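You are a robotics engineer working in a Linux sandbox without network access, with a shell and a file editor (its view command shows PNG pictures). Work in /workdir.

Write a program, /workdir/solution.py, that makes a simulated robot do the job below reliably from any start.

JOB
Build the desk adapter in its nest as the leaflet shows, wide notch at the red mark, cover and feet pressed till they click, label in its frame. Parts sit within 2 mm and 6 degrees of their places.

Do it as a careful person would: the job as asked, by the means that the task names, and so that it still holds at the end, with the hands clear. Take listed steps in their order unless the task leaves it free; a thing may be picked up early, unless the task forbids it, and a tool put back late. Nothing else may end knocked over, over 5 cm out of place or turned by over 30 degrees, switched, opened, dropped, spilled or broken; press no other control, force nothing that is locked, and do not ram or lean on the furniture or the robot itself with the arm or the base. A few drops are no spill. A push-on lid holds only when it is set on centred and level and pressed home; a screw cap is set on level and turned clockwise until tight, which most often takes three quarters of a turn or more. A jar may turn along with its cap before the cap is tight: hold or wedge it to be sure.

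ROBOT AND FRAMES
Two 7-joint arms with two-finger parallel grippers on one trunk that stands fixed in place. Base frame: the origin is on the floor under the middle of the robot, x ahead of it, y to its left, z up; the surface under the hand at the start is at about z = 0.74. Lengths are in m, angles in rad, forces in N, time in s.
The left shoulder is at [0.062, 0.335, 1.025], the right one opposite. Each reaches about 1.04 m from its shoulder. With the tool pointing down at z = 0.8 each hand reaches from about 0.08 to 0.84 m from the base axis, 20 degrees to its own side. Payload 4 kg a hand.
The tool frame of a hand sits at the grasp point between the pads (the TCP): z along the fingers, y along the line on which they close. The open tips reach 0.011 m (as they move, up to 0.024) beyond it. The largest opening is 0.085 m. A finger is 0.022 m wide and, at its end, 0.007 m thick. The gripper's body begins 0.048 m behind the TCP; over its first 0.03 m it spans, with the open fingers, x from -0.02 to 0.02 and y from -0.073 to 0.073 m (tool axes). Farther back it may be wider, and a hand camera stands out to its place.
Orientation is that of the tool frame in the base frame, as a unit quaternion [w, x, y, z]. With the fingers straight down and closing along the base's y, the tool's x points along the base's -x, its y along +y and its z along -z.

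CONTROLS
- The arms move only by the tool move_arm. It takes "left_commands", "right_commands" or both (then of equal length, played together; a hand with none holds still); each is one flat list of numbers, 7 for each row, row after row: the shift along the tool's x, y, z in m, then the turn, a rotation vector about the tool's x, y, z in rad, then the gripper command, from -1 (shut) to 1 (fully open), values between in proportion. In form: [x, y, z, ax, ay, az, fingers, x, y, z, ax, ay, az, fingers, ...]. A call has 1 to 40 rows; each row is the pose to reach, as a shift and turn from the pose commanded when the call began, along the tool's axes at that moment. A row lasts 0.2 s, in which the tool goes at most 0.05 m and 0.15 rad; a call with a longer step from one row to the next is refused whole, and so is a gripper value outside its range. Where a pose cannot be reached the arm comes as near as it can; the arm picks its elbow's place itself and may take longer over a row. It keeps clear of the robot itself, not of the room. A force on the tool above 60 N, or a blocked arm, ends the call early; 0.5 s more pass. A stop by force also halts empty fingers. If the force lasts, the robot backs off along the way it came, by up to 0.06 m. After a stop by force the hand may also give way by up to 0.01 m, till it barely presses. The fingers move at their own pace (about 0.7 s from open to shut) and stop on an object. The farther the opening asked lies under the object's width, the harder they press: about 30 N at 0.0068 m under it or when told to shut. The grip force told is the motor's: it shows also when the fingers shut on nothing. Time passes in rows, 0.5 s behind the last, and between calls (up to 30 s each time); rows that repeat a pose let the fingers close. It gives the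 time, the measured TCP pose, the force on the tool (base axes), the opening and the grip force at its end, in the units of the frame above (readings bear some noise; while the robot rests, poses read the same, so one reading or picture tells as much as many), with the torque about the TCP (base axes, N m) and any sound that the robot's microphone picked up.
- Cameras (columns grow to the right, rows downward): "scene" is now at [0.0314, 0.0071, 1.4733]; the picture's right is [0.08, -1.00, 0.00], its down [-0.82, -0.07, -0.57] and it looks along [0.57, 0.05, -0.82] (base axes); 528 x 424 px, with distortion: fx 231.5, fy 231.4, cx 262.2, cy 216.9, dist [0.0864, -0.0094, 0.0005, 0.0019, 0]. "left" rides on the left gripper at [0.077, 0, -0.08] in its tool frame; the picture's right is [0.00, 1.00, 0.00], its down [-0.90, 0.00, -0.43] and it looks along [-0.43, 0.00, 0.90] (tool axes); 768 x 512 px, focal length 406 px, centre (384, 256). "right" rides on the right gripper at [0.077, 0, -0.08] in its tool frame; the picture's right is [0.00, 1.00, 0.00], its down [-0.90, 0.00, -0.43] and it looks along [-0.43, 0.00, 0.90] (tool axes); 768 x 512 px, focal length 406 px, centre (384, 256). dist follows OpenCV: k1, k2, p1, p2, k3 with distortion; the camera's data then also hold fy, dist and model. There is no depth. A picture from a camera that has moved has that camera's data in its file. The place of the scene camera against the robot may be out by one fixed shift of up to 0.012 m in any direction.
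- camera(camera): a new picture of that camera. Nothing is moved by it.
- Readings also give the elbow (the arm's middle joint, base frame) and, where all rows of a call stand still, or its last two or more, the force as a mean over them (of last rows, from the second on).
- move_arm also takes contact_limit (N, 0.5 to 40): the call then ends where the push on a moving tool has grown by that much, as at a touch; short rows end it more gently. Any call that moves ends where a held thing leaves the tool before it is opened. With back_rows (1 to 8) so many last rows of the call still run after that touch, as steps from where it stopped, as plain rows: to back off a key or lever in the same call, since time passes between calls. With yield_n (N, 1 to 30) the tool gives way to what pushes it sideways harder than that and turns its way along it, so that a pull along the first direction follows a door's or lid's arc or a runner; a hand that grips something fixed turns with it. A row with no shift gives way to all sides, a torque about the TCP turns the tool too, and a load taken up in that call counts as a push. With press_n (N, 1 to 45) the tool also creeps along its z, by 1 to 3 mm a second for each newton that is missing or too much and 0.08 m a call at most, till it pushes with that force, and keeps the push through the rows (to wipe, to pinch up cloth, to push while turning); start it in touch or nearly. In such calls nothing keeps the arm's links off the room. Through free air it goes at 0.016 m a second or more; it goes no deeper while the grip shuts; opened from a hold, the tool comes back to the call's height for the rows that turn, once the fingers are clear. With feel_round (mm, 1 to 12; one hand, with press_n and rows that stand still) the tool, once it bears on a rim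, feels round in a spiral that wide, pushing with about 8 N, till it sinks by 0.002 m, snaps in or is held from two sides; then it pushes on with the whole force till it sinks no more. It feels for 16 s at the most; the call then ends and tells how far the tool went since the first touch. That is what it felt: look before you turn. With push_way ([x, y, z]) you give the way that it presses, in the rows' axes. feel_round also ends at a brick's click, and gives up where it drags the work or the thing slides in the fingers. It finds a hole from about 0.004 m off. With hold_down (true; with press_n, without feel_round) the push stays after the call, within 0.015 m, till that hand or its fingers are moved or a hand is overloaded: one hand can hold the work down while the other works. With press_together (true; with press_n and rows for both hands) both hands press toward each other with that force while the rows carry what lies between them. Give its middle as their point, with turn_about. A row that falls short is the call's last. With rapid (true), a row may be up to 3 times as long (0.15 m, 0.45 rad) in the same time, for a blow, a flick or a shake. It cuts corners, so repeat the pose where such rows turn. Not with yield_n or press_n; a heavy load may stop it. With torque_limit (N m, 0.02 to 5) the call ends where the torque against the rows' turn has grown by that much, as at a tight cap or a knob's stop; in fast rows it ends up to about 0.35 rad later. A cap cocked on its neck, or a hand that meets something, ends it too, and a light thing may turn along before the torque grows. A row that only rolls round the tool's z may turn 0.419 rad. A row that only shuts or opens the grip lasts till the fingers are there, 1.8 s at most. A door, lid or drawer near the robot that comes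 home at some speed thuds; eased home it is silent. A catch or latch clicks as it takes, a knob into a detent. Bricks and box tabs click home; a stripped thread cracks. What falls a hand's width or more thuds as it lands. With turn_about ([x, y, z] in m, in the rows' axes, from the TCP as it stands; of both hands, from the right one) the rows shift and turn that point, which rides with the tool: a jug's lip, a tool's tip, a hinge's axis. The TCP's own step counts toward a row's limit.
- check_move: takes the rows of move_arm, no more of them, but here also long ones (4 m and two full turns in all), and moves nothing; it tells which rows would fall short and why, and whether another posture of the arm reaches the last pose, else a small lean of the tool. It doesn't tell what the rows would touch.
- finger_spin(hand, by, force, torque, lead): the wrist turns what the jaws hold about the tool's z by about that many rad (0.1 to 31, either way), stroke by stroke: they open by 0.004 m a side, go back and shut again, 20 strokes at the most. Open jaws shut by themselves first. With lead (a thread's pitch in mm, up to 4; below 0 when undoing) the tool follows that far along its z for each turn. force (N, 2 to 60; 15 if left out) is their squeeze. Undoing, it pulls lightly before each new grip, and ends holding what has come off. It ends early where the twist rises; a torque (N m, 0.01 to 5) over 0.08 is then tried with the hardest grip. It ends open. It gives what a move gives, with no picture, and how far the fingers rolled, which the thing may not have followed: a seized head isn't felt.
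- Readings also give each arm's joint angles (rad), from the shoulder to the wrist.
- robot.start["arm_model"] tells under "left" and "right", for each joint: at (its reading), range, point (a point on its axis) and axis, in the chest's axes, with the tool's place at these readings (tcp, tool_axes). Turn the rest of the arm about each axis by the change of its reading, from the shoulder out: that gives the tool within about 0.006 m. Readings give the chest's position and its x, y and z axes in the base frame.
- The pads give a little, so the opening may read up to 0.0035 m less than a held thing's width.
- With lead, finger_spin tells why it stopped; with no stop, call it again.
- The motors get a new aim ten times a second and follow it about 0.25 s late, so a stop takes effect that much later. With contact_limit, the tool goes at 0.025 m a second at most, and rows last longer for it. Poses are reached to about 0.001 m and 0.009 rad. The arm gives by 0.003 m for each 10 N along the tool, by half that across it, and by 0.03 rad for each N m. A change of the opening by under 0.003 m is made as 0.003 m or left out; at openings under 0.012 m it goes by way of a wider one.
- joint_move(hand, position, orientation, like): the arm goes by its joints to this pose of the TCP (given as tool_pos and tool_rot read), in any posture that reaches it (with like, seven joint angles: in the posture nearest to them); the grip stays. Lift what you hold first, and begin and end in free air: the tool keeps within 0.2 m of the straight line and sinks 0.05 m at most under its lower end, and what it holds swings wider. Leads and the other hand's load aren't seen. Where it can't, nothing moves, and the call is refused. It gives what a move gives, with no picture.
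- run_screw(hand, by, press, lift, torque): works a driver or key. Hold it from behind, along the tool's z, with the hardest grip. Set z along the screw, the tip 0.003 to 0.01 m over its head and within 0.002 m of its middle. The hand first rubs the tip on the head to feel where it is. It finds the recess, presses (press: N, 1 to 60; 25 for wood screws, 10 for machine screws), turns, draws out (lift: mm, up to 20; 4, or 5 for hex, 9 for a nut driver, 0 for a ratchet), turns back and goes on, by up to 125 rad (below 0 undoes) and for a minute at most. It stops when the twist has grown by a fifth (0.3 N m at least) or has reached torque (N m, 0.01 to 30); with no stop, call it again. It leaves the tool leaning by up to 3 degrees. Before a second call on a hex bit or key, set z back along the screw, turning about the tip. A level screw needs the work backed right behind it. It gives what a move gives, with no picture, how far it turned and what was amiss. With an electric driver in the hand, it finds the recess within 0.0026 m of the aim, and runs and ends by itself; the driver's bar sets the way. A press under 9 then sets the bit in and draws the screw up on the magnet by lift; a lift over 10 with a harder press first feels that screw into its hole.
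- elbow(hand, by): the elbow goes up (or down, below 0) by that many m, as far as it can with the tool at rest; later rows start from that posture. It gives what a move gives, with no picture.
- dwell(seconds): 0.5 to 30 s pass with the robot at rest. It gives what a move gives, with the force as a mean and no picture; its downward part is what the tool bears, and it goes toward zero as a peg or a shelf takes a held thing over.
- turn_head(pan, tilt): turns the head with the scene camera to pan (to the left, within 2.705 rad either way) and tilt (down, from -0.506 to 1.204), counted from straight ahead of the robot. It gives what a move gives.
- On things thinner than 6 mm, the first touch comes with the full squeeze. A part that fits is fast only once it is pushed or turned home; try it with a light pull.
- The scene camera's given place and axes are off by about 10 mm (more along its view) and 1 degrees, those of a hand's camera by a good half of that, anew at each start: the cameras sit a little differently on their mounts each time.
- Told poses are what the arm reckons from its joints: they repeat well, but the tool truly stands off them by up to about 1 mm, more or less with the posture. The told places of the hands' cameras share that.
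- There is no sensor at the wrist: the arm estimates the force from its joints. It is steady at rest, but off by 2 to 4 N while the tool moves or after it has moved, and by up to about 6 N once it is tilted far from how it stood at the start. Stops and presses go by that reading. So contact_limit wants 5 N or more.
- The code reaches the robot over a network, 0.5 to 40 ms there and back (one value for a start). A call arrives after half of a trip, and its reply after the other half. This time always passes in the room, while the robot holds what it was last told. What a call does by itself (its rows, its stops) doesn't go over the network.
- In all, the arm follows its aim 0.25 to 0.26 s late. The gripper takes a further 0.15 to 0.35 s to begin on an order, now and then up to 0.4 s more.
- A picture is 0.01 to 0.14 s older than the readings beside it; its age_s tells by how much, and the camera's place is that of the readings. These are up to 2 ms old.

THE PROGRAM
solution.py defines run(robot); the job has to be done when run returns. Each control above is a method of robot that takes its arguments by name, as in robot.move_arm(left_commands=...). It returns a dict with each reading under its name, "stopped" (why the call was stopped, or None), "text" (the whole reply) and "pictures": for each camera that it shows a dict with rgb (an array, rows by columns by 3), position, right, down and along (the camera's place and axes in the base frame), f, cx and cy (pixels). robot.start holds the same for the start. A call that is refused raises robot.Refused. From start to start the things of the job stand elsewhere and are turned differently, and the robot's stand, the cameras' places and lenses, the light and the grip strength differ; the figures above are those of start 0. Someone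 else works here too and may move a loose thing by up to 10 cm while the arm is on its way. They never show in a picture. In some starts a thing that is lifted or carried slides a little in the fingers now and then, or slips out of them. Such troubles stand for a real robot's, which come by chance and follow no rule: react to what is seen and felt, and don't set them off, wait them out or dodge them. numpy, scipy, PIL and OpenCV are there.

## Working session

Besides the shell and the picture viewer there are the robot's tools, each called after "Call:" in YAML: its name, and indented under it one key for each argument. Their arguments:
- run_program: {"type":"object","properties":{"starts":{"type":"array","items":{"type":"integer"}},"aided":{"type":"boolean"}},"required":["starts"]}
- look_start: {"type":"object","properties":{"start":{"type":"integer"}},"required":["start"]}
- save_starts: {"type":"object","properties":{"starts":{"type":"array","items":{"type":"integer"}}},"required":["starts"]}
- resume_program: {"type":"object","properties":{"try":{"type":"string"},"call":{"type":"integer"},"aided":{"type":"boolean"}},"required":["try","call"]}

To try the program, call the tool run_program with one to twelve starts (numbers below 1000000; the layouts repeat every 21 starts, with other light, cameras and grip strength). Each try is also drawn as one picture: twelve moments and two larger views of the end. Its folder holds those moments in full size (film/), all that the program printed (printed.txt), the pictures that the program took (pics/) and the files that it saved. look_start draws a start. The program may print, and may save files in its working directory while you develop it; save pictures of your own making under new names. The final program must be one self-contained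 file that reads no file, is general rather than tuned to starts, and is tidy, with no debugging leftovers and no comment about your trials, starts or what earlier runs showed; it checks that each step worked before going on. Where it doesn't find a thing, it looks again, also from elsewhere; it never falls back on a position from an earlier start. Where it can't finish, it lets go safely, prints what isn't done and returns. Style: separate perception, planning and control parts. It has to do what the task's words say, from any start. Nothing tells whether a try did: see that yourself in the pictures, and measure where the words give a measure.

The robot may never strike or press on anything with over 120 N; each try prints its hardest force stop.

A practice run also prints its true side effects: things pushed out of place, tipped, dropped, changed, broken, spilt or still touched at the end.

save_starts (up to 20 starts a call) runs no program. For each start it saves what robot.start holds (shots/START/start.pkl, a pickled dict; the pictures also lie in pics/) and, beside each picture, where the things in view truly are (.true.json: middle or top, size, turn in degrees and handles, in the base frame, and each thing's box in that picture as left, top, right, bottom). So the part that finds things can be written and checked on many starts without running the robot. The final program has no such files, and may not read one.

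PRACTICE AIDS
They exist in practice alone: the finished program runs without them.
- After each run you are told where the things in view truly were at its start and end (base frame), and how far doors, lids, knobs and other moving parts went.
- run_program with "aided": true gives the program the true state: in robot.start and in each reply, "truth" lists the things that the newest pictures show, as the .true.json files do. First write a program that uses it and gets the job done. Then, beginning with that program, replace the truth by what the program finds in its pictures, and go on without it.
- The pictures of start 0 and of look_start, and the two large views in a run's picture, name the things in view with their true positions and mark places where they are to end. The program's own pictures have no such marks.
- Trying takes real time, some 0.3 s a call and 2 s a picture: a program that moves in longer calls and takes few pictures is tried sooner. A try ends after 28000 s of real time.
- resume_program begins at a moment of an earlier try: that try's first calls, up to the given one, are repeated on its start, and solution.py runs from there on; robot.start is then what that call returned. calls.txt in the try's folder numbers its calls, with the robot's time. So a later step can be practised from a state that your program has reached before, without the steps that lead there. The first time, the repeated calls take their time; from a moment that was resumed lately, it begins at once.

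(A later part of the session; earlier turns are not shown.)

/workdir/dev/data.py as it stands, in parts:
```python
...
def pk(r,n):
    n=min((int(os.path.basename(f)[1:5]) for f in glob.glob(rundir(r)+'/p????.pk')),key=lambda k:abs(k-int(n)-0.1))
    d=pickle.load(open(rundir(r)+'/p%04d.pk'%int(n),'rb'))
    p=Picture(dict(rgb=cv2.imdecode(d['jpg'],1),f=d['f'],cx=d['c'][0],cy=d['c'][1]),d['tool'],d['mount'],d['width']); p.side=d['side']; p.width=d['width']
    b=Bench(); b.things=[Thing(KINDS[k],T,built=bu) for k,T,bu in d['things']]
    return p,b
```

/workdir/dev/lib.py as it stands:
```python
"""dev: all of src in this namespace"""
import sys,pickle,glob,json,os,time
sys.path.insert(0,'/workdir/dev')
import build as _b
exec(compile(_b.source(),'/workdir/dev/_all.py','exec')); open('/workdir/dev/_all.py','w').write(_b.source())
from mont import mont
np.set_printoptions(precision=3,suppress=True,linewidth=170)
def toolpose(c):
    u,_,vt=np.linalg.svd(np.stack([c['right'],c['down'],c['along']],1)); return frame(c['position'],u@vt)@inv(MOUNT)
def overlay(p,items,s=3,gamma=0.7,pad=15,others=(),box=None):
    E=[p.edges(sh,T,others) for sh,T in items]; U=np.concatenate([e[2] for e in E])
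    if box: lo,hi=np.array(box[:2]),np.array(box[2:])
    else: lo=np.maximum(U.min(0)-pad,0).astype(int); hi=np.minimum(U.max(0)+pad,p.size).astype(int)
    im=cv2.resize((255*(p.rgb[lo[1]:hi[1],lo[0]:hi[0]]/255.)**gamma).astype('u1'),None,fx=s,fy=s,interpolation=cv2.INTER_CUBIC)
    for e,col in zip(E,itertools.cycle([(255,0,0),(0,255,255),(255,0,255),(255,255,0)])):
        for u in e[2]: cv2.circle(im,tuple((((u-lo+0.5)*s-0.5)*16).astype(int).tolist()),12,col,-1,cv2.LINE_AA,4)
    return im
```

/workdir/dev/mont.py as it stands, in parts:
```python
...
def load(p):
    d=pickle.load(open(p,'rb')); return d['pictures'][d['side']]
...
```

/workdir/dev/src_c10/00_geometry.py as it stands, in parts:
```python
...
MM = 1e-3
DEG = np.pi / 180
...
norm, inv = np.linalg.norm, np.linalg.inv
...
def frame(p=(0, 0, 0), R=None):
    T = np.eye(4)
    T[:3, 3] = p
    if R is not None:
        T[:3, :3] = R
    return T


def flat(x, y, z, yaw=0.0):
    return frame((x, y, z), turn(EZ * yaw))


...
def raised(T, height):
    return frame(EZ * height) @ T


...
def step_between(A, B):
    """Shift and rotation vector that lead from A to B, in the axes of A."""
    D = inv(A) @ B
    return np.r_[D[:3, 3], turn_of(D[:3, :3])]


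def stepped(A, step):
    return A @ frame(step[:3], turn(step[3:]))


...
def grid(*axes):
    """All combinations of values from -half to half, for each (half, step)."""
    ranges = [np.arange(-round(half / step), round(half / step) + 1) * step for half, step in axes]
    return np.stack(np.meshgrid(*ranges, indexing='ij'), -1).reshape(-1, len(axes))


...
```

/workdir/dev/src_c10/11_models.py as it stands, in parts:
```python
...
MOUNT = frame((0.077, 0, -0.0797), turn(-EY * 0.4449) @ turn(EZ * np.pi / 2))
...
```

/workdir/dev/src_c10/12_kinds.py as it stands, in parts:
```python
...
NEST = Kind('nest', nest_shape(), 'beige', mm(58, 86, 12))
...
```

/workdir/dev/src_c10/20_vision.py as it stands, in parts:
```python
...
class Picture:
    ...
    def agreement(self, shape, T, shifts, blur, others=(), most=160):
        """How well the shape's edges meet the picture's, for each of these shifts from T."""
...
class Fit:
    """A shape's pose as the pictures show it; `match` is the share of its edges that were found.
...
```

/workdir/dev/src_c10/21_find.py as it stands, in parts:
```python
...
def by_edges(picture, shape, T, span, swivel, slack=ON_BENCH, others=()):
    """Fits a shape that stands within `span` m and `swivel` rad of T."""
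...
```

```bash
cd /workdir/dev; cat data.py; sed -n '1,198p' src/20_vision.py; sed -n '1,21p' src/23_close.py
```

```text
from lib import *
def truths(n):
    out=[]
    for c in('scene','left','right'):
        for t in json.load(open(f'/workdir/shots/{n}/pics/000_{c}.true.json'))['things']:
            if not any(t['name']==o['name'] and t['centre']==o['centre'] for o in out): out.append(t)
    return out
STARTS=sorted(int(n) for n in os.listdir('/workdir/shots'))
def startpics(n):
    s=pickle.load(open(f'/workdir/shots/{n}/start.pkl','rb')); f=f'/workdir/shots/{n}/mount.pk'
    P=[Picture(s['pictures'][k],toolpose(s['pictures'][k]),MOUNT,0.0851) for k in('left','right')]
    if not os.path.exists(f): pickle.dump([camera_mount(p) for p in P],open(f,'wb'))
    for p,m in zip(P,pickle.load(open(f,'rb'))): p.pose=p.tool@m
    return P
def lp(f):
    d=pickle.load(open(f,'rb')); c=d['pictures'][d['side']]; p=Picture(c,toolpose(c),MOUNT,d['last'][d['side']+'_width']); p.pose=p.tool@camera_mount(p); return p
NAMES={'lower shell':SHELL,'shield channel':CHANNEL,'finished circuit board':BOARD,'grey inlet':INLET,'orange output block':BLOCK,'blue thermal pad':PAD,'copper shield can':CAN,'rating label':LABEL,'desk adapter cover':COVER,'rubber foot':FOOT,'label feeder':FEEDER}
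def tpose(t):
    k=NAMES.get(t['name']); T=flat(*t['centre'][:2],t['foot_top_z'][0],t['yaw']*DEG)
    if k is INLET: T=T@frame((0,-0.00145,0))
    if k is BLOCK: T=T@frame((0,0.00145,0))
    if k is FEEDER: T=T@frame((0,0.004,0))
    if k is FOOT and t['tilt']==180: T=T@frame((0,0,0.012),turn(EX*np.pi))
    return k,T
KINDS={k.name:k for k in list(NAMES.values())+[NEST]}
def rundir(r): return glob.glob('/workdir/runs/%03d_start%s'%(int(str(r).split('.')[0]),str(r).split('.')[1] if '.' in str(r) else '*'))[0]
def pk(r,n):
    n=min((int(os.path.basename(f)[1:5]) for f in glob.glob(rundir(r)+'/p????.pk')),key=lambda k:abs(k-int(n)-0.1))
    d=pickle.load(open(rundir(r)+'/p%04d.pk'%int(n),'rb'))
    p=Picture(dict(rgb=cv2.imdecode(d['jpg'],1),f=d['f'],cx=d['c'][0],cy=d['c'][1]),d['tool'],d['mount'],d['width']); p.side=d['side']; p.width=d['width']
    b=Bench(); b.things=[Thing(KINDS[k],T,built=bu) for k,T,bu in d['things']]
    return p,b
# ====================================================================================== Perception


class Picture:
    """One picture of a hand camera, with the poses of tool and camera in the base frame."""

    def __init__(self, data, tool, mount, width):
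        self.rgb, self.tool, self.pose = data['rgb'], tool, tool @ mount
        self.f, self.centre = data['f'], np.array([data['cx'], data['cy']]) - 0.5
        self.size = np.array(self.rgb.shape[1::-1])
        self.smooth = cv2.GaussianBlur(self.rgb.astype(np.float32), (0, 0), 0.7)
        self.fingers = finger_shape(round(width, 4))
        self.grains, self.likenesses = {}, {}

    @property
    def eye(self):
        return self.pose[:3, 3]

    def project(self, points):
        right, down, along = self.pose[:3, :3].T @ points.reshape(-1, 3).T - (self.eye @ self.pose[:3, :3])[:, None]
        scale = self.f / np.maximum(along, 1e-3)
        return np.stack([right * scale + self.centre[0], down * scale + self.centre[1]], -1).reshape(*points.shape[:-1], 2)

    def inside(self, uv, margin=4):
        return ((uv > margin) & (uv < self.size - 1 - margin)).all(-1)

    def in_sight(self, points, others=()):
        """Which points are in the picture, and hidden by none of the `others`: (shape, pose, margin)."""
        free = self.inside(self.project(points))
        for shape, T, margin in others:
            back = inv(T)
            free[free] = ~shape.hides(carry(back, points[free]), carry(back, self.eye), margin)
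        return free

    @cached_property
    def colours(self):
        """Lightness, redness and blueness of each pixel, balanced on the green mat."""
        some = self.smooth[::5, ::5].reshape(-1, 3)
        green = some[(some[:, 1] > 1.2 * some[:, 0]) & (some[:, 1] > 0.98 * some[:, 2]) & (some[:, 1] > 40)]
        mat = np.median(green, 0) if len(green) > 100 else np.array([83, 126, 110])
        r, g, b = cv2.split(np.log((self.smooth + 10) / (mat + 10)).astype(np.float32))
        return g, r - g - 0.375, b - g - 0.14

    @cached_property
    def open_view(self):
        """A mask of where the hand's own fingers leave the view free."""
        free = np.full(self.rgb.shape[:2], 255, np.uint8)
        for low, high in self.fingers.boxes:
            corners = np.array(list(itertools.product(*zip(low - 0.7 * MM, high + 0.7 * MM))))
            cv2.fillConvexPoly(free, cv2.convexHull(self.project(carry(self.tool, corners)).astype(np.int32)), 0)
        return free

    def likeness(self, tint):
        """A mask of how well each pixel has this tint."""
        if tint not in self.likenesses:
            self.likenesses[tint] = np.uint8(tint_match(self.colours, TINTS[tint]) * self.open_view)
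        return self.likenesses[tint]

    def look_up(self, image, points):
        """The image's values at a table of points in the room; those of a mask run from 0 to 1."""
        values = cv2.remap(image, self.project(points).astype(np.float32), None, cv2.INTER_LINEAR)
        return values / np.float32(255) if image.dtype == np.uint8 else values

    def edges(self, shape, T, others=()):
        """Indices, points, pixels and image normals of the shape's edges in sight."""
        local, free = shape.seen_from(carry(inv(T), self.eye))
        index = np.flatnonzero(free)
        if shape is not self.fingers:
            others = [(self.fingers, self.tool, 0.6 * MM), *others]
        index = index[self.in_sight(carry(T, local[index]), others)]
        points = carry(T, local[index])
        uv = self.project(points)
        along = self.project(points + shape.tangent[index] @ T[:3, :3].T * 1e-4) - uv
        clear = norm(along, axis=1) > 0.03
        return index[clear], points[clear], uv[clear], unit(along[clear])[:, ::-1] * [1, -1]

    def grain(self, blur):
        """Edge directions as doubled angles, weighted by trust and spread by `blur` pixels."""
        if blur not in self.grains:
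            gx, gy = (cv2.Sobel(self.smooth, cv2.CV_32F, a, 1 - a) / 8 for a in (1, 0))
            xx, yy, xy = (gx * gx).sum(2), (gy * gy).sum(2), (gx * gy).sum(2)
            strength = np.sqrt(xx + yy)
            ridge = np.clip(strength / (cv2.dilate(strength, np.ones((3, 3), np.uint8)) + 1e-6) * 3 - 2, 0, 1)
            directions = np.dstack([xx - yy, 2 * xy]) * (trust(strength) * ridge / (xx + yy + 1e-6))[..., None]
            self.grains[blur] = cv2.GaussianBlur(directions.astype(np.float32), (0, 0), blur) * (1.5 * blur)
        return self.grains[blur]

    def agreement(self, shape, T, shifts, blur, others=(), most=160):
        """How well the shape's edges meet the picture's, for each of these shifts from T."""
        _, points, _, normal = self.edges(shape, T, others)
        if len(points) < 8:
            return np.zeros(len(shifts))
        pick = np.linspace(0, len(points) - 1, min(most, len(points))).astype(int)
        nx, ny = normal[pick].T
        batches = (self.look_up(self.grain(blur), points[pick] + shifts[k:k + 500, None]) for k in range(0, len(shifts), 500))
        return np.concatenate([np.minimum(found[..., 0] * (nx * nx - ny * ny) + found[..., 1] * (2 * nx * ny), 0.8).mean(1)
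                               for found in batches])

    def find_edges(self, uv, normal, reach):
        """The four clearest colour steps across each edge point: their offsets and strengths."""
        if not len(uv):
            return np.zeros((0, 4)), np.zeros((0, 4))
        steps = np.arange(-np.ceil(reach) - 1, np.ceil(reach) + 1.25, 0.5)
        line, along = uv[:, None] + steps[:, None] * normal[:, None], (normal[:, ::-1] * [1, -1])[:, None]
        colour = sum(cv2.remap(self.smooth, (line + k * along).astype(np.float32), None, cv2.INTER_CUBIC,
                               borderMode=cv2.BORDER_REPLICATE) for k in (-1.3, 0, 1.3)) / 3
        contrast = norm(colour[:, 2:] - colour[:, :-2], axis=2)
        left, mid, right = contrast[:, :-2], contrast[:, 1:-1], contrast[:, 2:]
        offset = steps[2:-2] + 0.25 * (left - right) / np.minimum(left - 2 * mid + right, -1e-6)
        peaks = mid * ((mid >= left) & (mid > right))
        best = np.argsort(-peaks, axis=1)[:, :4]
        strength = np.take_along_axis(peaks, best, 1)
        return np.take_along_axis(offset, best, 1) * (strength > 0), strength

    def tint_shares(self, shape, T, others=()):
        """For each of the shape's colour spots in sight, how well the picture has its tint.

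        Sheen makes a tint lighter and paler, which counts less; glare counts half.
        """
        points = carry(T, shape.spots)
        free = shape.shown_spots(T, self.eye) & self.in_sight(points, [(self.fingers, self.tool, MM), *others])
        if not free.any():
            return np.zeros(0)
        light, red, _ = colours = [self.look_up(channel, points[None, free])[0] for channel in self.colours]
        ranges = np.moveaxis([TINTS[tint] for tint in shape.tints[free]], 0, -1)
        pale = tint_match(colours, [ranges[0] + 0.35, *ranges[1:] * 0.65]) * (shape.tints[free] != 'black')
        return np.maximum.reduce([tint_match(colours, ranges), 0.7 * pale, 0.5 * ((light > 0.3) & (red > -0.1))])

    def bare_share(self, shape, T, others=()):
        """How much of the bench just round the shape shows the mat or its yellow line."""
        corners = carry(T, shape.corners)
        margin = 2 * MM + 4 * norm(T[:3, 3] - self.eye) / self.f
        (x, y), size, angle = cv2.minAreaRect(np.float32(corners[:, :2]))
        ring = carry(flat(x, y, corners[:, 2].min(), angle * DEG), RIM * [*np.array(size) / 2 + margin, 0])
        ring = ring[self.in_sight(ring, [(shape, T, margin / 2), (self.fingers, self.tool, MM), *others])][None]
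        if ring.shape[1] < 3:
            return 0.5
        return np.maximum(*(self.look_up(self.likeness(tint), ring) for tint in ('mat', 'yellow'))).mean()


RIM = np.array([(x, y, 0) for x, y in grid((1, 1 / 3), (1, 1 / 3)) if max(abs(x), abs(y)) > 0.9])


def tint_match(colours, ranges):
    """From 0 to 1, how well lightness, redness and blueness lie in their ranges."""
    outside = [np.maximum(low - value, value - high) / fade for value, (low, high), fade in zip(colours, ranges, (0.2, 0.07, 0.06))]
    return np.clip(1 - np.maximum.reduce(outside), 0, 1)


def trust(strength):
    """Weight of an edge: none in the grain, full from a clear step on."""
    return np.clip((strength - 2.0) / 14.0, 0, 1)


def settle(A, offsets, strength, reach, stiffness, pull, finest=0.8):
    """The linear step that lays the edge points on colour steps, drawing the net ever tighter."""
    step, merit = np.zeros(A.shape[1]), trust(strength)
    for width in np.geomspace(max(reach * 0.7, finest), max(reach * 0.2, finest), 10):
        share = merit * np.exp(-0.5 * ((offsets - (A @ step)[:, None]) / width) ** 2)
        total = share.sum(1)
        aim = (share * offsets).sum(1) / (total + 1e-9)
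        weight = np.minimum(total, 1) / (0.8 * width) ** 2
        H = A.T @ (A * weight[:, None]) + stiffness
        step = np.linalg.solve(H, A.T @ (weight * aim) + pull)
    return step, H, share.max(1)


class Fit:
    """A shape's pose as the pictures show it; `match` is the share of its edges that were found.

    `slack` tells how far it may stray from `expected` in shifts and turns about the axes of `pivot`.
    """

    def __init__(self, shape, T, pictures, slack, reaches=(5, 2), others=(), pivot=None, expected=None):
        stiffness = np.diag(1.0 / np.asarray(slack, float) ** 2)
        pivot = frame(T[:3, 3]) if pivot is None else pivot
        expected = T if expected is None else expected
        self.T, self.match, self.spread = T, 0.0, np.asarray(slack, float)
        self.shares, self.tags = np.zeros(0), np.zeros(0)
        for reach in reaches:
            rows = [self.measure(shape, picture, reach, others, pivot) for picture in pictures]
            A, offsets, strength, index = (np.concatenate(part) for part in zip(*rows))
            if len(A) < 8:
                self.match = 0.0
                return
            pull = -stiffness @ step_between(pivot, self.T @ inv(expected) @ pivot)
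            step, H, self.shares = settle(A, offsets, strength, reach, stiffness, pull)
            self.T = stepped(pivot, step) @ inv(pivot) @ self.T
            self.match, self.spread, self.tags = self.shares.mean(), np.sqrt(np.diag(np.linalg.inv(H))), shape.tag[index]

    def measure(self, shape, picture, reach, others, pivot):
        index, points, uv, normal = picture.edges(shape, self.T, others)
        q = (points - picture.eye) @ picture.pose[:3, :3]
        push = np.c_[normal, -(normal * q[:, :2]).sum(1) / q[:, 2]] * (picture.f / q[:, 2:])
        push = push @ picture.pose[:3, :3].T @ pivot[:3, :3]
        return np.c_[push, np.cross(carry(inv(pivot), points), push)], *picture.find_edges(uv, normal, reach), index


FREELY = (2 * MM, 2 * MM, 2 * MM, 0.05, 0.05, 0.05)
IN_PLACE = (MM, MM, 0.005 * MM, 1e-4, 1e-4, 0.015)


def levelled(T):
    return flat(*T[:3, 3], yaw_of(T))


def sight_nest(bench, picture, earlier=()):
    """Fits the nest anew and carries along all that is built, so that the arm's own errors drop out."""
    nest = bench.the(NEST)
    fit = by_edges(picture, NEST.shape, levelled(nest.T), 3 * MM, 0, (MM, MM, MM, 0.002, 0.002, 0.005), bench.screens(nest))
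    if fit.match < 0.5:
        return False
    change = fit.T @ inv(nest.T)
    bench.shift(nest, fit.T)
    for other in earlier:
        other.pose, other.tool = change @ other.pose, change @ other.tool
    return True
```

```bash
cd /workdir/dev; grep -h ' mount ' /workdir/runs/0{28,3,4,5}*_start*/log.txt | sed 's/.*mount//' | python -c "
import sys,re,numpy as np
np.set_printoptions(precision=1,suppress=True)
A=np.array([re.search(r'\[(.*?)\]',l).group(1).split() for l in sys.stdin],float); print(len(A),A.mean(0),A.std(0),abs(A).max(0)); print(np.sort(A[:,2])[[0,1,2,3,4,-5,-4,-3,-2,-1]])"
grep -h ' survey nest' /workdir/runs/0{28,3,4,5}*_start*/log.txt | grep '^  14' | sed 's/.*nest \[//;s/\].*//' | awk '{print $3}' | sort -n | tr '\n' ' '; echo
cat > t30.py <<'EOF'
from data import *
np.set_printoptions(precision=2,suppress=True,linewidth=150)
st=lambda s:np.r_[s[:3]*1e3,s[3:]/DEG]
for n in (7,9,12,2,4):
    p,b=pk('58.171',n); p.pose=p.tool@MOUNT
    shifts=grid(*[(0.021,0.0015)]*3)@p.tool[:3,:3].T; start=frame(shifts[p.agreement(p.fingers,p.tool,shifts,3.0,most=100).argmax()])
    for slack,reach in (([0.008]*3+[0.012]*3,(10,5,3,2)),([0.03]*3+[0.03]*3,(10,5,3,2,2,2))):
        fit=Fit(p.fingers,start@p.tool,[p],slack,reach); print(p.side,n,'start',p.tool[:3,:3].T@start[:3,3]*1e3,st(step_between(MOUNT,inv(fit.T)@p.pose)),'m%.2f'%fit.match,len(fit.shares),st(fit.spread))
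EOF
python t30.py; cat /workdir/runs/058_start171/pics/000_left.json | tr -d ' \n' | cut -c1-400; grep -n "def finger_shape" -A22 src/*.py
```

```text
76 [-0.   0.5  0.2  0.1  0.1  0.1] [3.6 3.2 6.7 0.3 0.3 0.3] [11.8  7.1 17.1  0.8  1.   0.9]
[-14.1 -13.8 -12.6 -12.5 -12.4  12.   12.5  13.4  14.4  17.1]
735.53 738.37 738.74 738.79 738.83 738.9 738.97 738.98 739. 739. 739.09 739.14 739.19 739.2 739.22 739.28 739.28 739.3 739.35 739.35 739.38 739.39 739.39 739.44 739.45 739.49 739.52 739.57 739.78 739.86 739.91 739.92 739.94 739.99 740.31 
left 7 start [-1.5 -1.5 15. ] [  1.3    4.14 -14.12  -0.27   0.16   0.39] m0.95 352 [0.03 0.02 0.03 0.06 0.09 0.04]
left 7 start [-1.5 -1.5 15. ] [  1.3    4.14 -14.11  -0.28   0.16   0.39] m0.95 352 [0.03 0.02 0.03 0.06 0.09 0.04]
left 9 start [-1.5 -1.5 15. ] [  1.3    4.08 -14.08  -0.31   0.16   0.4 ] m0.94 352 [0.03 0.02 0.03 0.06 0.09 0.04]
left 9 start [-1.5 -1.5 15. ] [  1.3    4.07 -14.07  -0.32   0.16   0.4 ] m0.95 352 [0.03 0.02 0.03 0.06 0.09 0.04]
right 12 start [  9.   -0.  -10.5] [ 0.16  3.81 12.46  0.18  0.29  0.08] m0.89 310 [0.02 0.02 0.02 0.06 0.07 0.04]
right 12 start [  9.   -0.  -10.5] [ 0.15  3.81 12.46  0.18  0.3   0.08] m0.89 310 [0.02 0.02 0.02 0.06 0.07 0.04]
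left 2 start [-1.5 -1.5 15. ] [  1.27   4.19 -14.13  -0.25   0.18   0.39] m0.92 352 [0.03 0.02 0.03 0.06 0.09 0.04]
left 2 start [-1.5 -1.5 15. ] [  1.28   4.18 -14.13  -0.25   0.18   0.39] m0.92 352 [0.03 0.02 0.03 0.06 0.09 0.04]
left 4 start [-1.5 -1.5 15. ] [  1.27   4.19 -14.13  -0.25   0.18   0.39] m0.92 352 [0.03 0.02 0.03 0.06 0.09 0.04]
left 4 start [-1.5 -1.5 15. ] [  1.28   4.18 -14.13  -0.25   0.18   0.39] m0.92 352 [0.03 0.02 0.03 0.06 0.09 0.04]
{"position":[0.369,0.1237,1.1577],"right":[-0.0012,1.0,-0.0002],"down":[0.903,0.0013,0.4296],"along":[0.4296,0.0003,-0.903],"f":406.4,"cx":384.0,"cy":256.0,"age_s":0.028}
src/11_models.py:13:def finger_shape(width):
src/11_models.py-14-    s = Shape(0.8)
src/11_models.py-15-    end, half, corner = tip_beyond(width) / MM + 1.0, 10.93, 5.12
src/11_models.py-16-    root, bend = end - 37.5, end - corner
src/11_models.py-17-    for side in (-1, 1):
src/11_models.py-18-        inner, seam, outer = (side * (width / MM / 2 + depth) for depth in (0.12, 1.66, 6.76))
src/11_models.py-19-        s.block((-half, inner + side * 0.2, root), (half, outer - side * 0.2, bend))
src/11_models.py-20-        s.block((corner - half, inner + side * 0.2, root), (half - corner, outer - side * 0.2, end))
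src/11_models.py-21-        s.block((-7, outer, root), (7, outer + side * 6, end - 14))
src/11_models.py-22-        s.block((-half, inner + side * 2, root - 30), (half - 1, outer + side * 25, root - 1))
src/11_models.py-23-        for x, y in ((half, outer), (half, seam), (-half, inner)):
src/11_models.py-24-            s.line((x, y, root + 1), (x, y, bend))
src/11_models.py-25-        s.line((corner - half, inner, end), (half - corner, inner, end))
src/11_models.py-26-        s.line((half, seam + side * 0.5, root), (half, outer - side * 0.5, root))
src/11_models.py-27-        s.line((half - 1, inner, root), (1 - half, inner, root))
src/11_models.py-28-        s.line((half - corner, inner + side, bend), (half - corner, outer - side, bend), corner, (1, 0, 1), 45)
src/11_models.py-29-        s.path([(corner - half - corner * np.cos(a), inner, bend + corner * np.sin(a)) for a in np.arange(5) * np.pi / 8])
src/11_models.py-30-    return s.done()
src/11_models.py-31-
src/11_models.py-32-
src/11_models.py-33-def nest_shape():
src/11_models.py-34-    s = Shape(2.0)
src/11_models.py-35-    s.slab(58.15, 86.2, 0, 12, 2.4)
```

```bash
cd /workdir/dev; cat > t30.py <<'EOF'
from data import *
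np.set_printoptions(precision=2,suppress=True,linewidth=150)
st=lambda s:np.r_[s[:3]*1e3,s[3:]/DEG]
p,b=pk('58.171',7); m=inv(p.tool)@p.pose; print(p.width,p.f,p.tool[:3,3])
for dz in (-5,-2.5,0,2.5,5,7.5):
    p.pose=p.tool@stepped(m,[0,0,dz*MM,0,0,0]); fit=Fit(p.fingers,p.tool,[p],[0.008]*3+[0.012]*3,(4,3,2)); print(dz,st(step_between(MOUNT,inv(fit.T)@p.pose)),'m%.2f'%fit.match)
for n in (2,4,7,9,12,14,85,108,117,125,145,166,193,269,305,346):
    p,b=pk('58.171',n); T=flat(.661,.085,.740,-np.pi/2); best=None
    for z in (-6,-4,-2,0,2):
        f=by_edges(p,NEST.shape,raised(T,z*MM),3*MM,0,(3*MM,3*MM,3*MM,.002,.002,.01),[])
        if best is None or f.match>best.match: best=f
    print(n,p.side,p.width,p.eye*1e3,'nest',best.T[:3,3]*1e3,'m%.2f'%best.match,len(best.shares))
EOF
python t30.py; grep -n "left_tool_pos\|left_width" /workdir/runs/058_start171/pics/000_left.json | head -2;  python - <<'EOF'
import json
for n in ('000','007'):
  import glob
  for f in sorted(glob.glob('/workdir/runs/058_start171/pics/%s_*.json'%n)): print(f[-15:],json.load(open(f)))
EOF
```

```text
0.0853 406.4 [0.44 0.28 1.01]
-5 [ 1.38  1.05 -7.44 -0.22  0.14  0.43] m0.55
-2.5 [ 1.31 -0.22 -4.81 -0.23  0.13  0.33] m0.49
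0 [-2.94  0.54  1.12  0.08  0.8  -0.84] m0.25
2.5 [-0.14 -0.25  2.17  0.05 -0.07  0.33] m0.24
5 [-0.56 -0.34  2.37  0.03  0.06  0.14] m0.23
7.5 [-0.04  0.27  7.89 -0.16  0.11 -0.05] m0.17
2 left 0.0853 [ 717.6  299.7 1114.1] nest [665.83  90.27 736.85] m0.39 668
4 left 0.0853 [ 717.6  299.7 1114.1] nest [665.83  90.27 736.85] m0.39 668
7 left 0.0853 [ 477.4  279.7 1114.2] nest [664.99  91.91 739.22] m0.45 462
9 left 0.0853 [ 597.7   59.5 1114.1] nest [665.92  88.24 720.96] m0.89 860
12 right 0.0853 [ 719.7 -179.6 1115.3] nest [662.5   93.64 733.76] m0.30 829
14 right 0.0853 [ 479.8 -139.4 1115.2] nest [667.57  90.46 735.06] m0.33 472
85 right 0.0853 [316.65 -60.51 869.78] nest [670.27  90.23 734.3 ] m0.59 87
108 left 0.0853 [518.13 -56.47 888.87] nest [658.26  82.26 734.  ] m0.00 0
117 left 0.058 [738.1   84.5  893.53] nest [658.43  85.51 736.11] m0.52 778
125 left 0.0853 [737.98  84.55 916.11] nest [658.23  85.44 735.14] m0.73 882
145 left 0.0853 [707.66  84.1  954.22] nest [659.49  85.47 735.01] m0.74 870
166 left 0.0853 [660.43   6.45 931.02] nest [660.33  87.76 734.97] m0.65 803
193 right 0.0853 [650.2   85.97 931.09] nest [659.2   85.9  740.32] m0.71 591
269 left 0.0853 [776.83  84.09 945.18] nest [658.69  85.47 735.15] m0.74 880
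305 left 0.0853 [659.33  23.37 954.4 ] nest [660.48  87.22 734.83] m0.73 819
346 left 0.0853 [659.58   7.27 935.49] nest [660.22  87.83 734.98] m0.66 831
s/000_left.json {'position': [0.369, 0.1237, 1.1577], 'right': [-0.0012, 1.0, -0.0002], 'down': [0.903, 0.0013, 0.4296], 'along': [0.4296, 0.0003, -0.903], 'f': 406.4, 'cx': 384.0, 'cy': 256.0, 'age_s': 0.028}
/000_right.json {'position': [0.387, -0.2814, 1.1607], 'right': [-0.0007, 1.0, -0.0004], 'down': [0.9032, 0.0008, 0.4292], 'along': [0.4292, -0.0001, -0.9032], 'f': 406.4, 'cx': 384.0, 'cy': 256.0, 'age_s': 0.033}
/000_scene.json {'position': [0.0339, 0.0158, 1.4774], 'right': [0.1735, -0.9848, 0.0], 'down': [-0.7796, -0.1374, -0.611], 'along': [0.6017, 0.106, -0.7916], 'f': 224.3, 'cx': 262.2, 'cy': 216.9, 'fy': 224.2, 'dist': [0.0864, -0.0094, 0.0005, 0.0019, 0], 'model': 'radial', 'age_s': 0.046}
s/007_left.json {'position': [0.7176, 0.2997, 1.1141], 'right': [0.0024, -1.0, -0.0], 'down': [-0.9999, -0.0024, 0.0119], 'along': [-0.0119, -0.0001, -0.9999], 'f': 406.4, 'cx': 384.0, 'cy': 256.0, 'age_s': 0.022}
```

```bash
cd /workdir/dev; wc -l src/*; cat src/60_arm.py
```

```text
   112 src/00_geometry.py
   122 src/10_shape.py
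   220 src/11_models.py
    84 src/12_kinds.py
    39 src/13_room.py
   204 src/20_vision.py
   167 src/21_find.py
   174 src/22_bench.py
   193 src/23_close.py
    73 src/40_linkage.py
   351 src/41_grips.py
   148 src/60_arm.py
   223 src/61_hands.py
   131 src/62_label.py
   230 src/80_job.py
  2471 total
# ========================================================================================= Control

STIFFNESS = 2.3 / MM  # N for each m that a tool which bears on something is told to go deeper


class Slipped(Exception):
    """The held thing has left the fingers."""

    def __init__(self, arm, thing):
        super().__init__(f'the {thing.kind.name} slipped out of the fingers')
        self.arm, self.thing = arm, thing


class Arm:
    """One arm: the pose last commanded (`aim`), its readings, what it holds (`load`), and its moves."""

    def __init__(self, robot, side):
        self.robot, self.side = robot, side
        self.linkage = Linkage(robot.start, side)
        self.offset, self.opening, self.mount = np.zeros(3), WIDEST, MOUNT
        self.load, self.clicked, self.way_out = None, False, EZ
        self.read(robot.start)
        self.first_picture = self.picture(robot.start)
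        self.aim = self.pose

    def calibrate(self, pictures):
        """Finds the camera's true place on the hand from the fingers in these pictures, and corrects them."""
        steps = [step_between(MOUNT, mount) for mount in map(camera_mount, pictures) if mount is not None]
        if steps:
            self.mount = stepped(MOUNT, np.median(steps, 0))
        for picture in pictures:
            picture.pose = picture.tool @ self.mount
        return bool(steps)

    def read(self, reply):
        w, x, y, z = reply[self.side + '_tool_rot']
        point = np.array(reply[self.side + '_tool_pos']) + self.offset
        self.stands_at(frame(point, Rotation.from_quat([x, y, z, w]).as_matrix()))
        self.width, self.force = reply[self.side + '_width'], np.array(reply[self.side + '_wrist_force'])
        self.joints, self.elbow = reply[self.side + '_joint angles'], np.array(reply[self.side + '_elbow'])
        self.roll = (self.joints[4] + self.joints[6]) * self.linkage.sense
        self.stopped = reply['stopped']
        self.clicked |= bool(re.search('heard:.*(snap|click)', reply['text']))

    def picture(self, reply=None):
        """A picture from this hand. The camera's data also tell the tool's pose more finely than the readings."""
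        data = (reply or self.robot.camera(camera=self.side))['pictures'][self.side]
        u, _, vt = np.linalg.svd(np.stack([data['right'], data['down'], data['along']], 1))
        tool = frame(data['position'], u @ vt) @ inv(MOUNT)
        self.offset = self.offset + tool[:3, 3] - self.pose[:3, 3]
        self.stands_at(tool)
        return Picture(data, tool, self.mount, self.width)

    def stands_at(self, pose):
        self.pose = pose
        if self.load:
            self.load.thing.T = pose @ self.load.pose

    @property
    def tangled(self):
        """Whether the elbow has sunk or the wrist has turned over, so that the arm can't reach what it should."""
        return self.elbow[2] < self.linkage.elbow(self.pose)[2] - 0.08 or abs(self.joints[4]) > 1.9

    def holds(self, width):
        """Whether the opening is that of a thing of this width, given that the pads give a little."""
        return abs(self.width - width + 1.5 * MM) < 3.5 * MM

    def send(self, poses, **options):
        """One call of move_arm. Returns whether the arm came to the last pose."""
        order = float(np.clip(2 * self.opening / WIDEST - 1, -1, 1))
        rows = [float(value) for T in poses for value in (*step_between(self.aim, T), order)]
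        self.read(self.robot.move_arm(**{self.side + '_commands': rows}, **options))
        distance, angle = gap_between(self.pose, poses[-1])
        there = not self.stopped and distance < 4 * MM and angle < 0.04
        if there and 'press_n' not in options:
            self.aim = poses[-1]
        else:  # a stop leaves the pose commanded at the tool; a push leaves it as much deeper as the arm gives
            pushing = self.force[2] > 6 and not self.stopped
            self.aim = raised(self.pose, -self.force[2] / STIFFNESS * pushing)
        if self.load and ('left the tool' in (self.stopped or '') or not self.holds(self.load.width)):
            lost, self.load = self.load.thing, None
            raise Slipped(self, lost)
        return there

    def follow(self, way, speed=0.22, spin=0.7, **options):
        """Goes through these poses at up to `speed` m/s and `spin` rad/s, easing in and out."""
        way = [self.aim, *way]
        effort = [max(d / (0.2 * speed), a / (0.2 * spin), 1e-6) for d, a in map(gap_between, way, way[1:])]
        marks = np.r_[0, np.cumsum(effort)]
        count = int(np.ceil(marks[-1])) + 1
        while True:
            paces = np.minimum(np.minimum(np.arange(1, count + 1), np.arange(count, 0, -1) - 0.6) / 2.5, 1.0)
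            if paces.sum() >= marks[-1]:
                break
            count += 1
        places = np.interp(np.cumsum(paces) * marks[-1] / paces.sum(), marks, np.arange(len(way)))
        rows = [blend(way[k], way[k + 1], s - k) for s in places for k in [min(int(s), len(way) - 2)]]
        while rows:
            many = next((k for k, T in enumerate(rows[:40]) if gap_between(self.aim, T)[1] > 2.9), 40)
            if not self.send(rows[:many], **options):
                return False
            rows = rows[many:]
        return True

    def unfold(self, T):
        """Goes to T by the joints, ending with the elbow up. Only for free air."""
        x, y, z, w = Rotation.from_matrix(T[:3, :3]).as_quat().tolist()
        try:
            self.read(self.robot.joint_move(hand=self.side, position=T[:3, 3].tolist(), orientation=[w, x, y, z],
                                            like=self.linkage.angles(T)))
        except self.robot.Refused:
            return False
        self.aim = self.pose
        return not self.stopped

    def probe(self, way, limit=6.0, speed=0.015):
        """Goes slowly through these poses, stopping at a touch. Returns whether it got to the last untouched."""
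        rows = []
        for A, B in zip([self.aim, *way], way):
            distance, angle = gap_between(A, B)
            count = int(np.clip(np.ceil(max(distance / (0.2 * speed), angle / 0.03)), 1, 40 // len(way)))
            rows += [blend(A, B, (k + 1) / count) for k in range(count)]
        return self.send(rows, contact_limit=limit)

    @property
    def lag(self):
        """How far the tool stands off the pose commanded, as a step in its own axes."""
        return step_between(self.pose, self.aim)

    @property
    def eased(self):
        """The pose to command so that the tool stays where it is and no longer bears down."""
        return raised(self.aim, max(0, self.pose[2, 3] - self.aim[2, 3]))

    def grip(self, opening):
        self.opening = opening
        self.send([self.aim])

    def rest(self, rows=2):
        self.send([self.aim] * rows)

    def push(self, force, **options):
        """Pushes straight down with this force for a moment."""
        self.send([self.aim] * 8, press_n=force, push_way=(-self.aim[2, :3]).tolist(), **options)

    def feel_in(self, wide, force):
        """Feels round, `wide` mm at most, for the way down, and pushes on with this force."""
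        self.send([self.aim] * 2, press_n=force, feel_round=wide, push_way=(-self.aim[2, :3]).tolist())
```

```bash
cd /workdir/dev; cat src/61_hands.py
```

```text
SQUEEZE = 7 * MM  # how far under a thing's width the jaws are told to close


class Hands:
    """Both arms at work: one moves while the other waits aside."""

    def __init__(self, robot, bench):
        self.arms = {side: Arm(robot, side) for side in ('left', 'right')}
        self.bench, self.planner = bench, Planner(bench, {side: arm.linkage for side, arm in self.arms.items()})
        self.last = self.arms['left']

    def travel(self, arm, T):
        """Goes to T over all that is known to stand in the way, and higher if it meets something else."""
        arm.way_out = EZ
        for attempt in range(3):
            if arm.tangled and (attempt or not arm.load):
                clear = arm.linkage.within(raised(arm.aim, max(0, self.bench.level + 0.24 - arm.aim[2, 3])))
                arm.follow([clear], speed=0.12)
                arm.unfold(self.planner.rest_pose(arm.side))
            if arm.follow(self.planner.way(arm, T, arm.load)):
                return True
            self.rise(arm, 0.03)
        return False

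    def park(self, arm):
        T = self.planner.rest_pose(arm.side)
        if gap_between(arm.aim, T)[0] > 0.02:
            self.travel(arm, T)

    def go(self, arm, T, opening=None):
        for other in self.arms.values():
            if other is not arm:
                self.park(other)
        self.last, arm.opening = arm, arm.opening if opening is None else opening
        return self.travel(arm, T)

    def look(self, point, eyes):
        """A picture of the point from one of these eye points, by the hand that is nearer; None if none gets there."""
        arms = sorted(self.arms.values(), key=lambda arm: norm(arm.linkage.shoulder - point) - 0.08 * (arm is self.last))
        arm, T = self.planner.view(point, eyes, arms)
        if arm is None:
            return None
        self.go(arm, T, WIDEST)
        return arm.picture()

    def rise(self, arm, height=HOVER, speed=0.08):
        arm.follow([arm.linkage.within(frame(height * arm.way_out) @ arm.eased)], speed=speed)

    def let_go(self, arm):
        arm.load = None
        if arm.pose[2, 3] > arm.aim[2, 3] + 3 * MM:
            arm.follow([raised(arm.eased, -1.5 * MM)], speed=0.05)
        arm.grip(min(WIDEST, arm.width + 6 * MM))
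        self.rise(arm)

    def come_down(self, arm, T, over, sink=0.0):
        """Goes down to T, or up to `sink` lower, feeling its way from this height over it. Returns whether it got there."""
        arm.follow([frame(over * arm.way_out) @ T], speed=0.08)
        if not arm.probe([raised(stepped(T, arm.lag), -sink)], 7, 0.015 if sink else 0.025):
            return arm.pose[2, 3] < T[2, 3] + 1.5 * MM
        if gap_between(arm.pose, T)[0] > MM and not sink:
            arm.follow([stepped(T, arm.lag)])
        return True

    def reach_for(self, arm, move):
        """Comes down round the thing, after a last look at it. Returns whether it is between the open fingers."""
        thing, bench, way = move.thing, self.bench, way_out(move.take, move.slanted)
        self.go(arm, arm.linkage.within(frame(HOVER * way) @ move.take), move.opening)
        arm.way_out, picture = way, arm.picture()
        bench.update([picture])
        seen = judge(picture, thing.kind, move.start, 5 * MM, 0.1 if thing.kind.alike else 0, bench.screens(thing))
        if seen.score > LEAST_SCORE - 0.1 and gap_between(seen.T, move.start)[0] < 6 * MM:
            thing.T = move.start = seen.T
        elif bench.hidden(thing, picture.eye) < 0.5:
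            return False
        if thing not in bench.things or self.planner.room(move.take, move.opening, thing, slanted=move.slanted) < -MM:
            return False
        tips = balls_at(move.take, hand_balls(round(move.width, 3)))[:, 2].min()
        shallow = thing.top - tips < 4 * MM or thing.kind is FOOT and tilt_of(thing.T) > 2
        sink = tips - thing.bottom + 2.5 * MM if shallow else 0.0  # there the tips have to go right down
        if not self.come_down(arm, move.take, max(0.01, thing.top + 0.03 - move.take[2, 3]), sink):
            self.rise(arm)
            return False
        return True

    def pick_up(self, move):
        """Grips the thing and lifts it. Returns whether it has it."""
        arm = self.arms[move.side]
        if not self.reach_for(arm, move):
            return False
        arm.grip(0.0 if move.rough else move.width - SQUEEZE)
        width = max(arm.width + 1.5 * MM, 7 * MM) if move.rough else move.width
        if not arm.holds(width):
            self.let_go(arm)
            return False
        picture = arm.picture()
        arm.load = Load(move.thing, width, frame(step_between(arm.pose, move.take)[:3] * [1, 0, 1]) @ inv(move.grip))
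        if not move.rough:
            arm.load.first_sight(picture, self.bench.screens(move.thing))
        self.rise(arm, HOVER if move.slanted else 0.015, 0.05)
        return True

    def rake(self, rake):
        arm = self.arms[rake.side]
        self.go(arm, arm.linkage.within(raised(rake.begin, HOVER)), rake.opening)
        if self.come_down(arm, rake.begin, 0.03):
            arm.probe([rake.end], 10, 0.025)
            pulled = (arm.pose - rake.begin)[:3, 3] * [1, 1, 0]
            arm.follow([frame(-unit(pulled) * 6 * MM) @ arm.aim], speed=0.05)
            rake.thing.T = frame(pulled - unit(pulled) * 8 * MM) @ rake.thing.T
        self.rise(arm)

    def sight_load(self, arm):
        picture = arm.picture()
        arm.load.sight(picture, self.bench.screens(arm.load.thing))
        return picture

    def lay_down(self, arm, goal):
        """Sets the held thing down on the bench."""
        self.go(arm, raised(goal @ inv(arm.load.pose), 0.03))
        self.sight_load(arm)
        thing, T = arm.load.thing, goal @ inv(arm.load.pose)
        arm.follow([raised(T, 8 * MM)], speed=0.05)
        arm.probe([raised(stepped(T, arm.lag), -2 * MM)], 5)
        self.let_go(arm)
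        thing.T = raised(thing.T, self.bench.level - thing.bottom)

    def put_aside(self, arm):
        """Gets rid of the held thing: on a bare spot of the bench if it can, else gently where it is."""
        goal = self.planner.put_aside(arm.side, arm.load)
        if goal is not None:
            self.lay_down(arm, goal)
        else:
            arm.probe([raised(arm.aim, -0.12)], 5, 0.025)
            self.let_go(arm)

    def sight_both(self, arm, step):
        """Sees the held thing and the nest in one picture. Returns the thing's place."""
        sight_work(self.bench, self.sight_load(arm))
        return self.bench.place_for(step, near=arm.load.thing.T)

    def line_up(self, arm, step, height):
        """Steers the held thing by sight to this height over its place. Returns the tool's aim for the place itself.

        Returns None if the hand doesn't get there, or the thing has slid so far that the fingers would find no room.
        """
        lags = []
        for first in (True, False):
            T = self.sight_both(arm, step) @ inv(arm.load.pose)
            lags.append(arm.lag)
            aim = stepped(T, np.mean(lags, 0))
            if not self.planner.can_reach(arm.side, raised(T, step.spare), arm.load.width, arm.load.thing) or \
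                    first and not arm.follow([raised(aim, height)], speed=0.03):
                return None
        return aim

    def still_over(self, arm, step):
        """How far the held thing stands over its place (0 once it has clicked); whether it has gone in with one end;
        and how far it stands aside."""
        if arm.clicked:
            return 0.0, False, 0.0
        place = self.sight_both(arm, step)
        height, off = proud(step.kind.shape, arm.load.thing.T, place), (arm.load.thing.T - place)[:3, 3]
        return height, height > off[2] + 1.5 * MM, norm(off[:2])

    def lower_in(self, arm, step):
        """Lowers the held thing and pushes it home. Where it catches, lifts it a little to aim anew, or feels round.

        Returns whether it is down.
        """
        wall = self.bench.the(step.base).T[:3, :3] @ step.wall
        course = [(step.entry + 2 * MM, -wall), (step.entry - MM, -wall), (step.entry / 2, wall), (-2 * MM, 0 * wall)]
        height, spare = step.entry + 4 * MM, step.snap + step.spare
        for attempt in range(6):
            aim = self.line_up(arm, step, height + 3 * MM)
            if aim is None:
                return False
            arm.probe([frame(shift + EZ * z) @ aim for z, shift in course if z < height], 7, 0.01)
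            height, leans, aside = self.still_over(arm, step)
            for _ in range(2):
                if height > spare and step.guided and (attempt or leans):
                    arm.feel_in(2, 13)
                    height = self.still_over(arm, step)[0]
            down = height < spare and (step.guided or aside < (0.8 + 0.15 * attempt) * MM)
            if down and step.press and not arm.clicked:
                arm.push(step.press)
                height = min(height, self.still_over(arm, step)[0])
                down, spare = height < step.snap + 0.6 * MM, max(height - 0.5 * MM, step.snap + 0.6 * MM)
            if down:
                return True
            height = max(height, 2 * MM)
            self.rise(arm, 3 * MM, 0.03)
        return False

    def set_in(self, arm, step, goal):
        """Sets the held thing in its place and lets go. Returns False, still holding it, if it won't go down."""
        arm.clicked = False
        if not self.go(arm, raised(goal @ inv(arm.load.pose), step.entry + 0.015)) or not self.lower_in(arm, step):
            self.rise(arm, step.entry + 0.01, 0.03)
            return False
        self.let_go(arm)
        return True

    def press(self, point, force):
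        """Presses down on a point with shut finger tips. Returns whether something clicked."""
        side, T = self.planner.pressing(point)
        arm = self.arms[side]
        arm.clicked = False
        self.go(arm, raised(T, 0.025), 0.0)
        arm.follow([raised(T, 7 * MM)], speed=0.08)
        arm.probe([raised(stepped(T, arm.lag), -6 * MM)], 6, 0.01)
        arm.push(force)
        self.rise(arm)
        return arm.clicked

    def stand_clear(self):
        """Sets down whatever is still held, and takes both hands away from the work."""
        for arm in sorted(self.arms.values(), key=lambda arm: arm is not self.last):
            with suppress(Slipped, arm.robot.Refused):
                if arm.load and arm.load.thing.kind is not LABEL:
                    self.put_aside(arm)
            with suppress(Slipped, arm.robot.Refused):
                self.park(arm)
```

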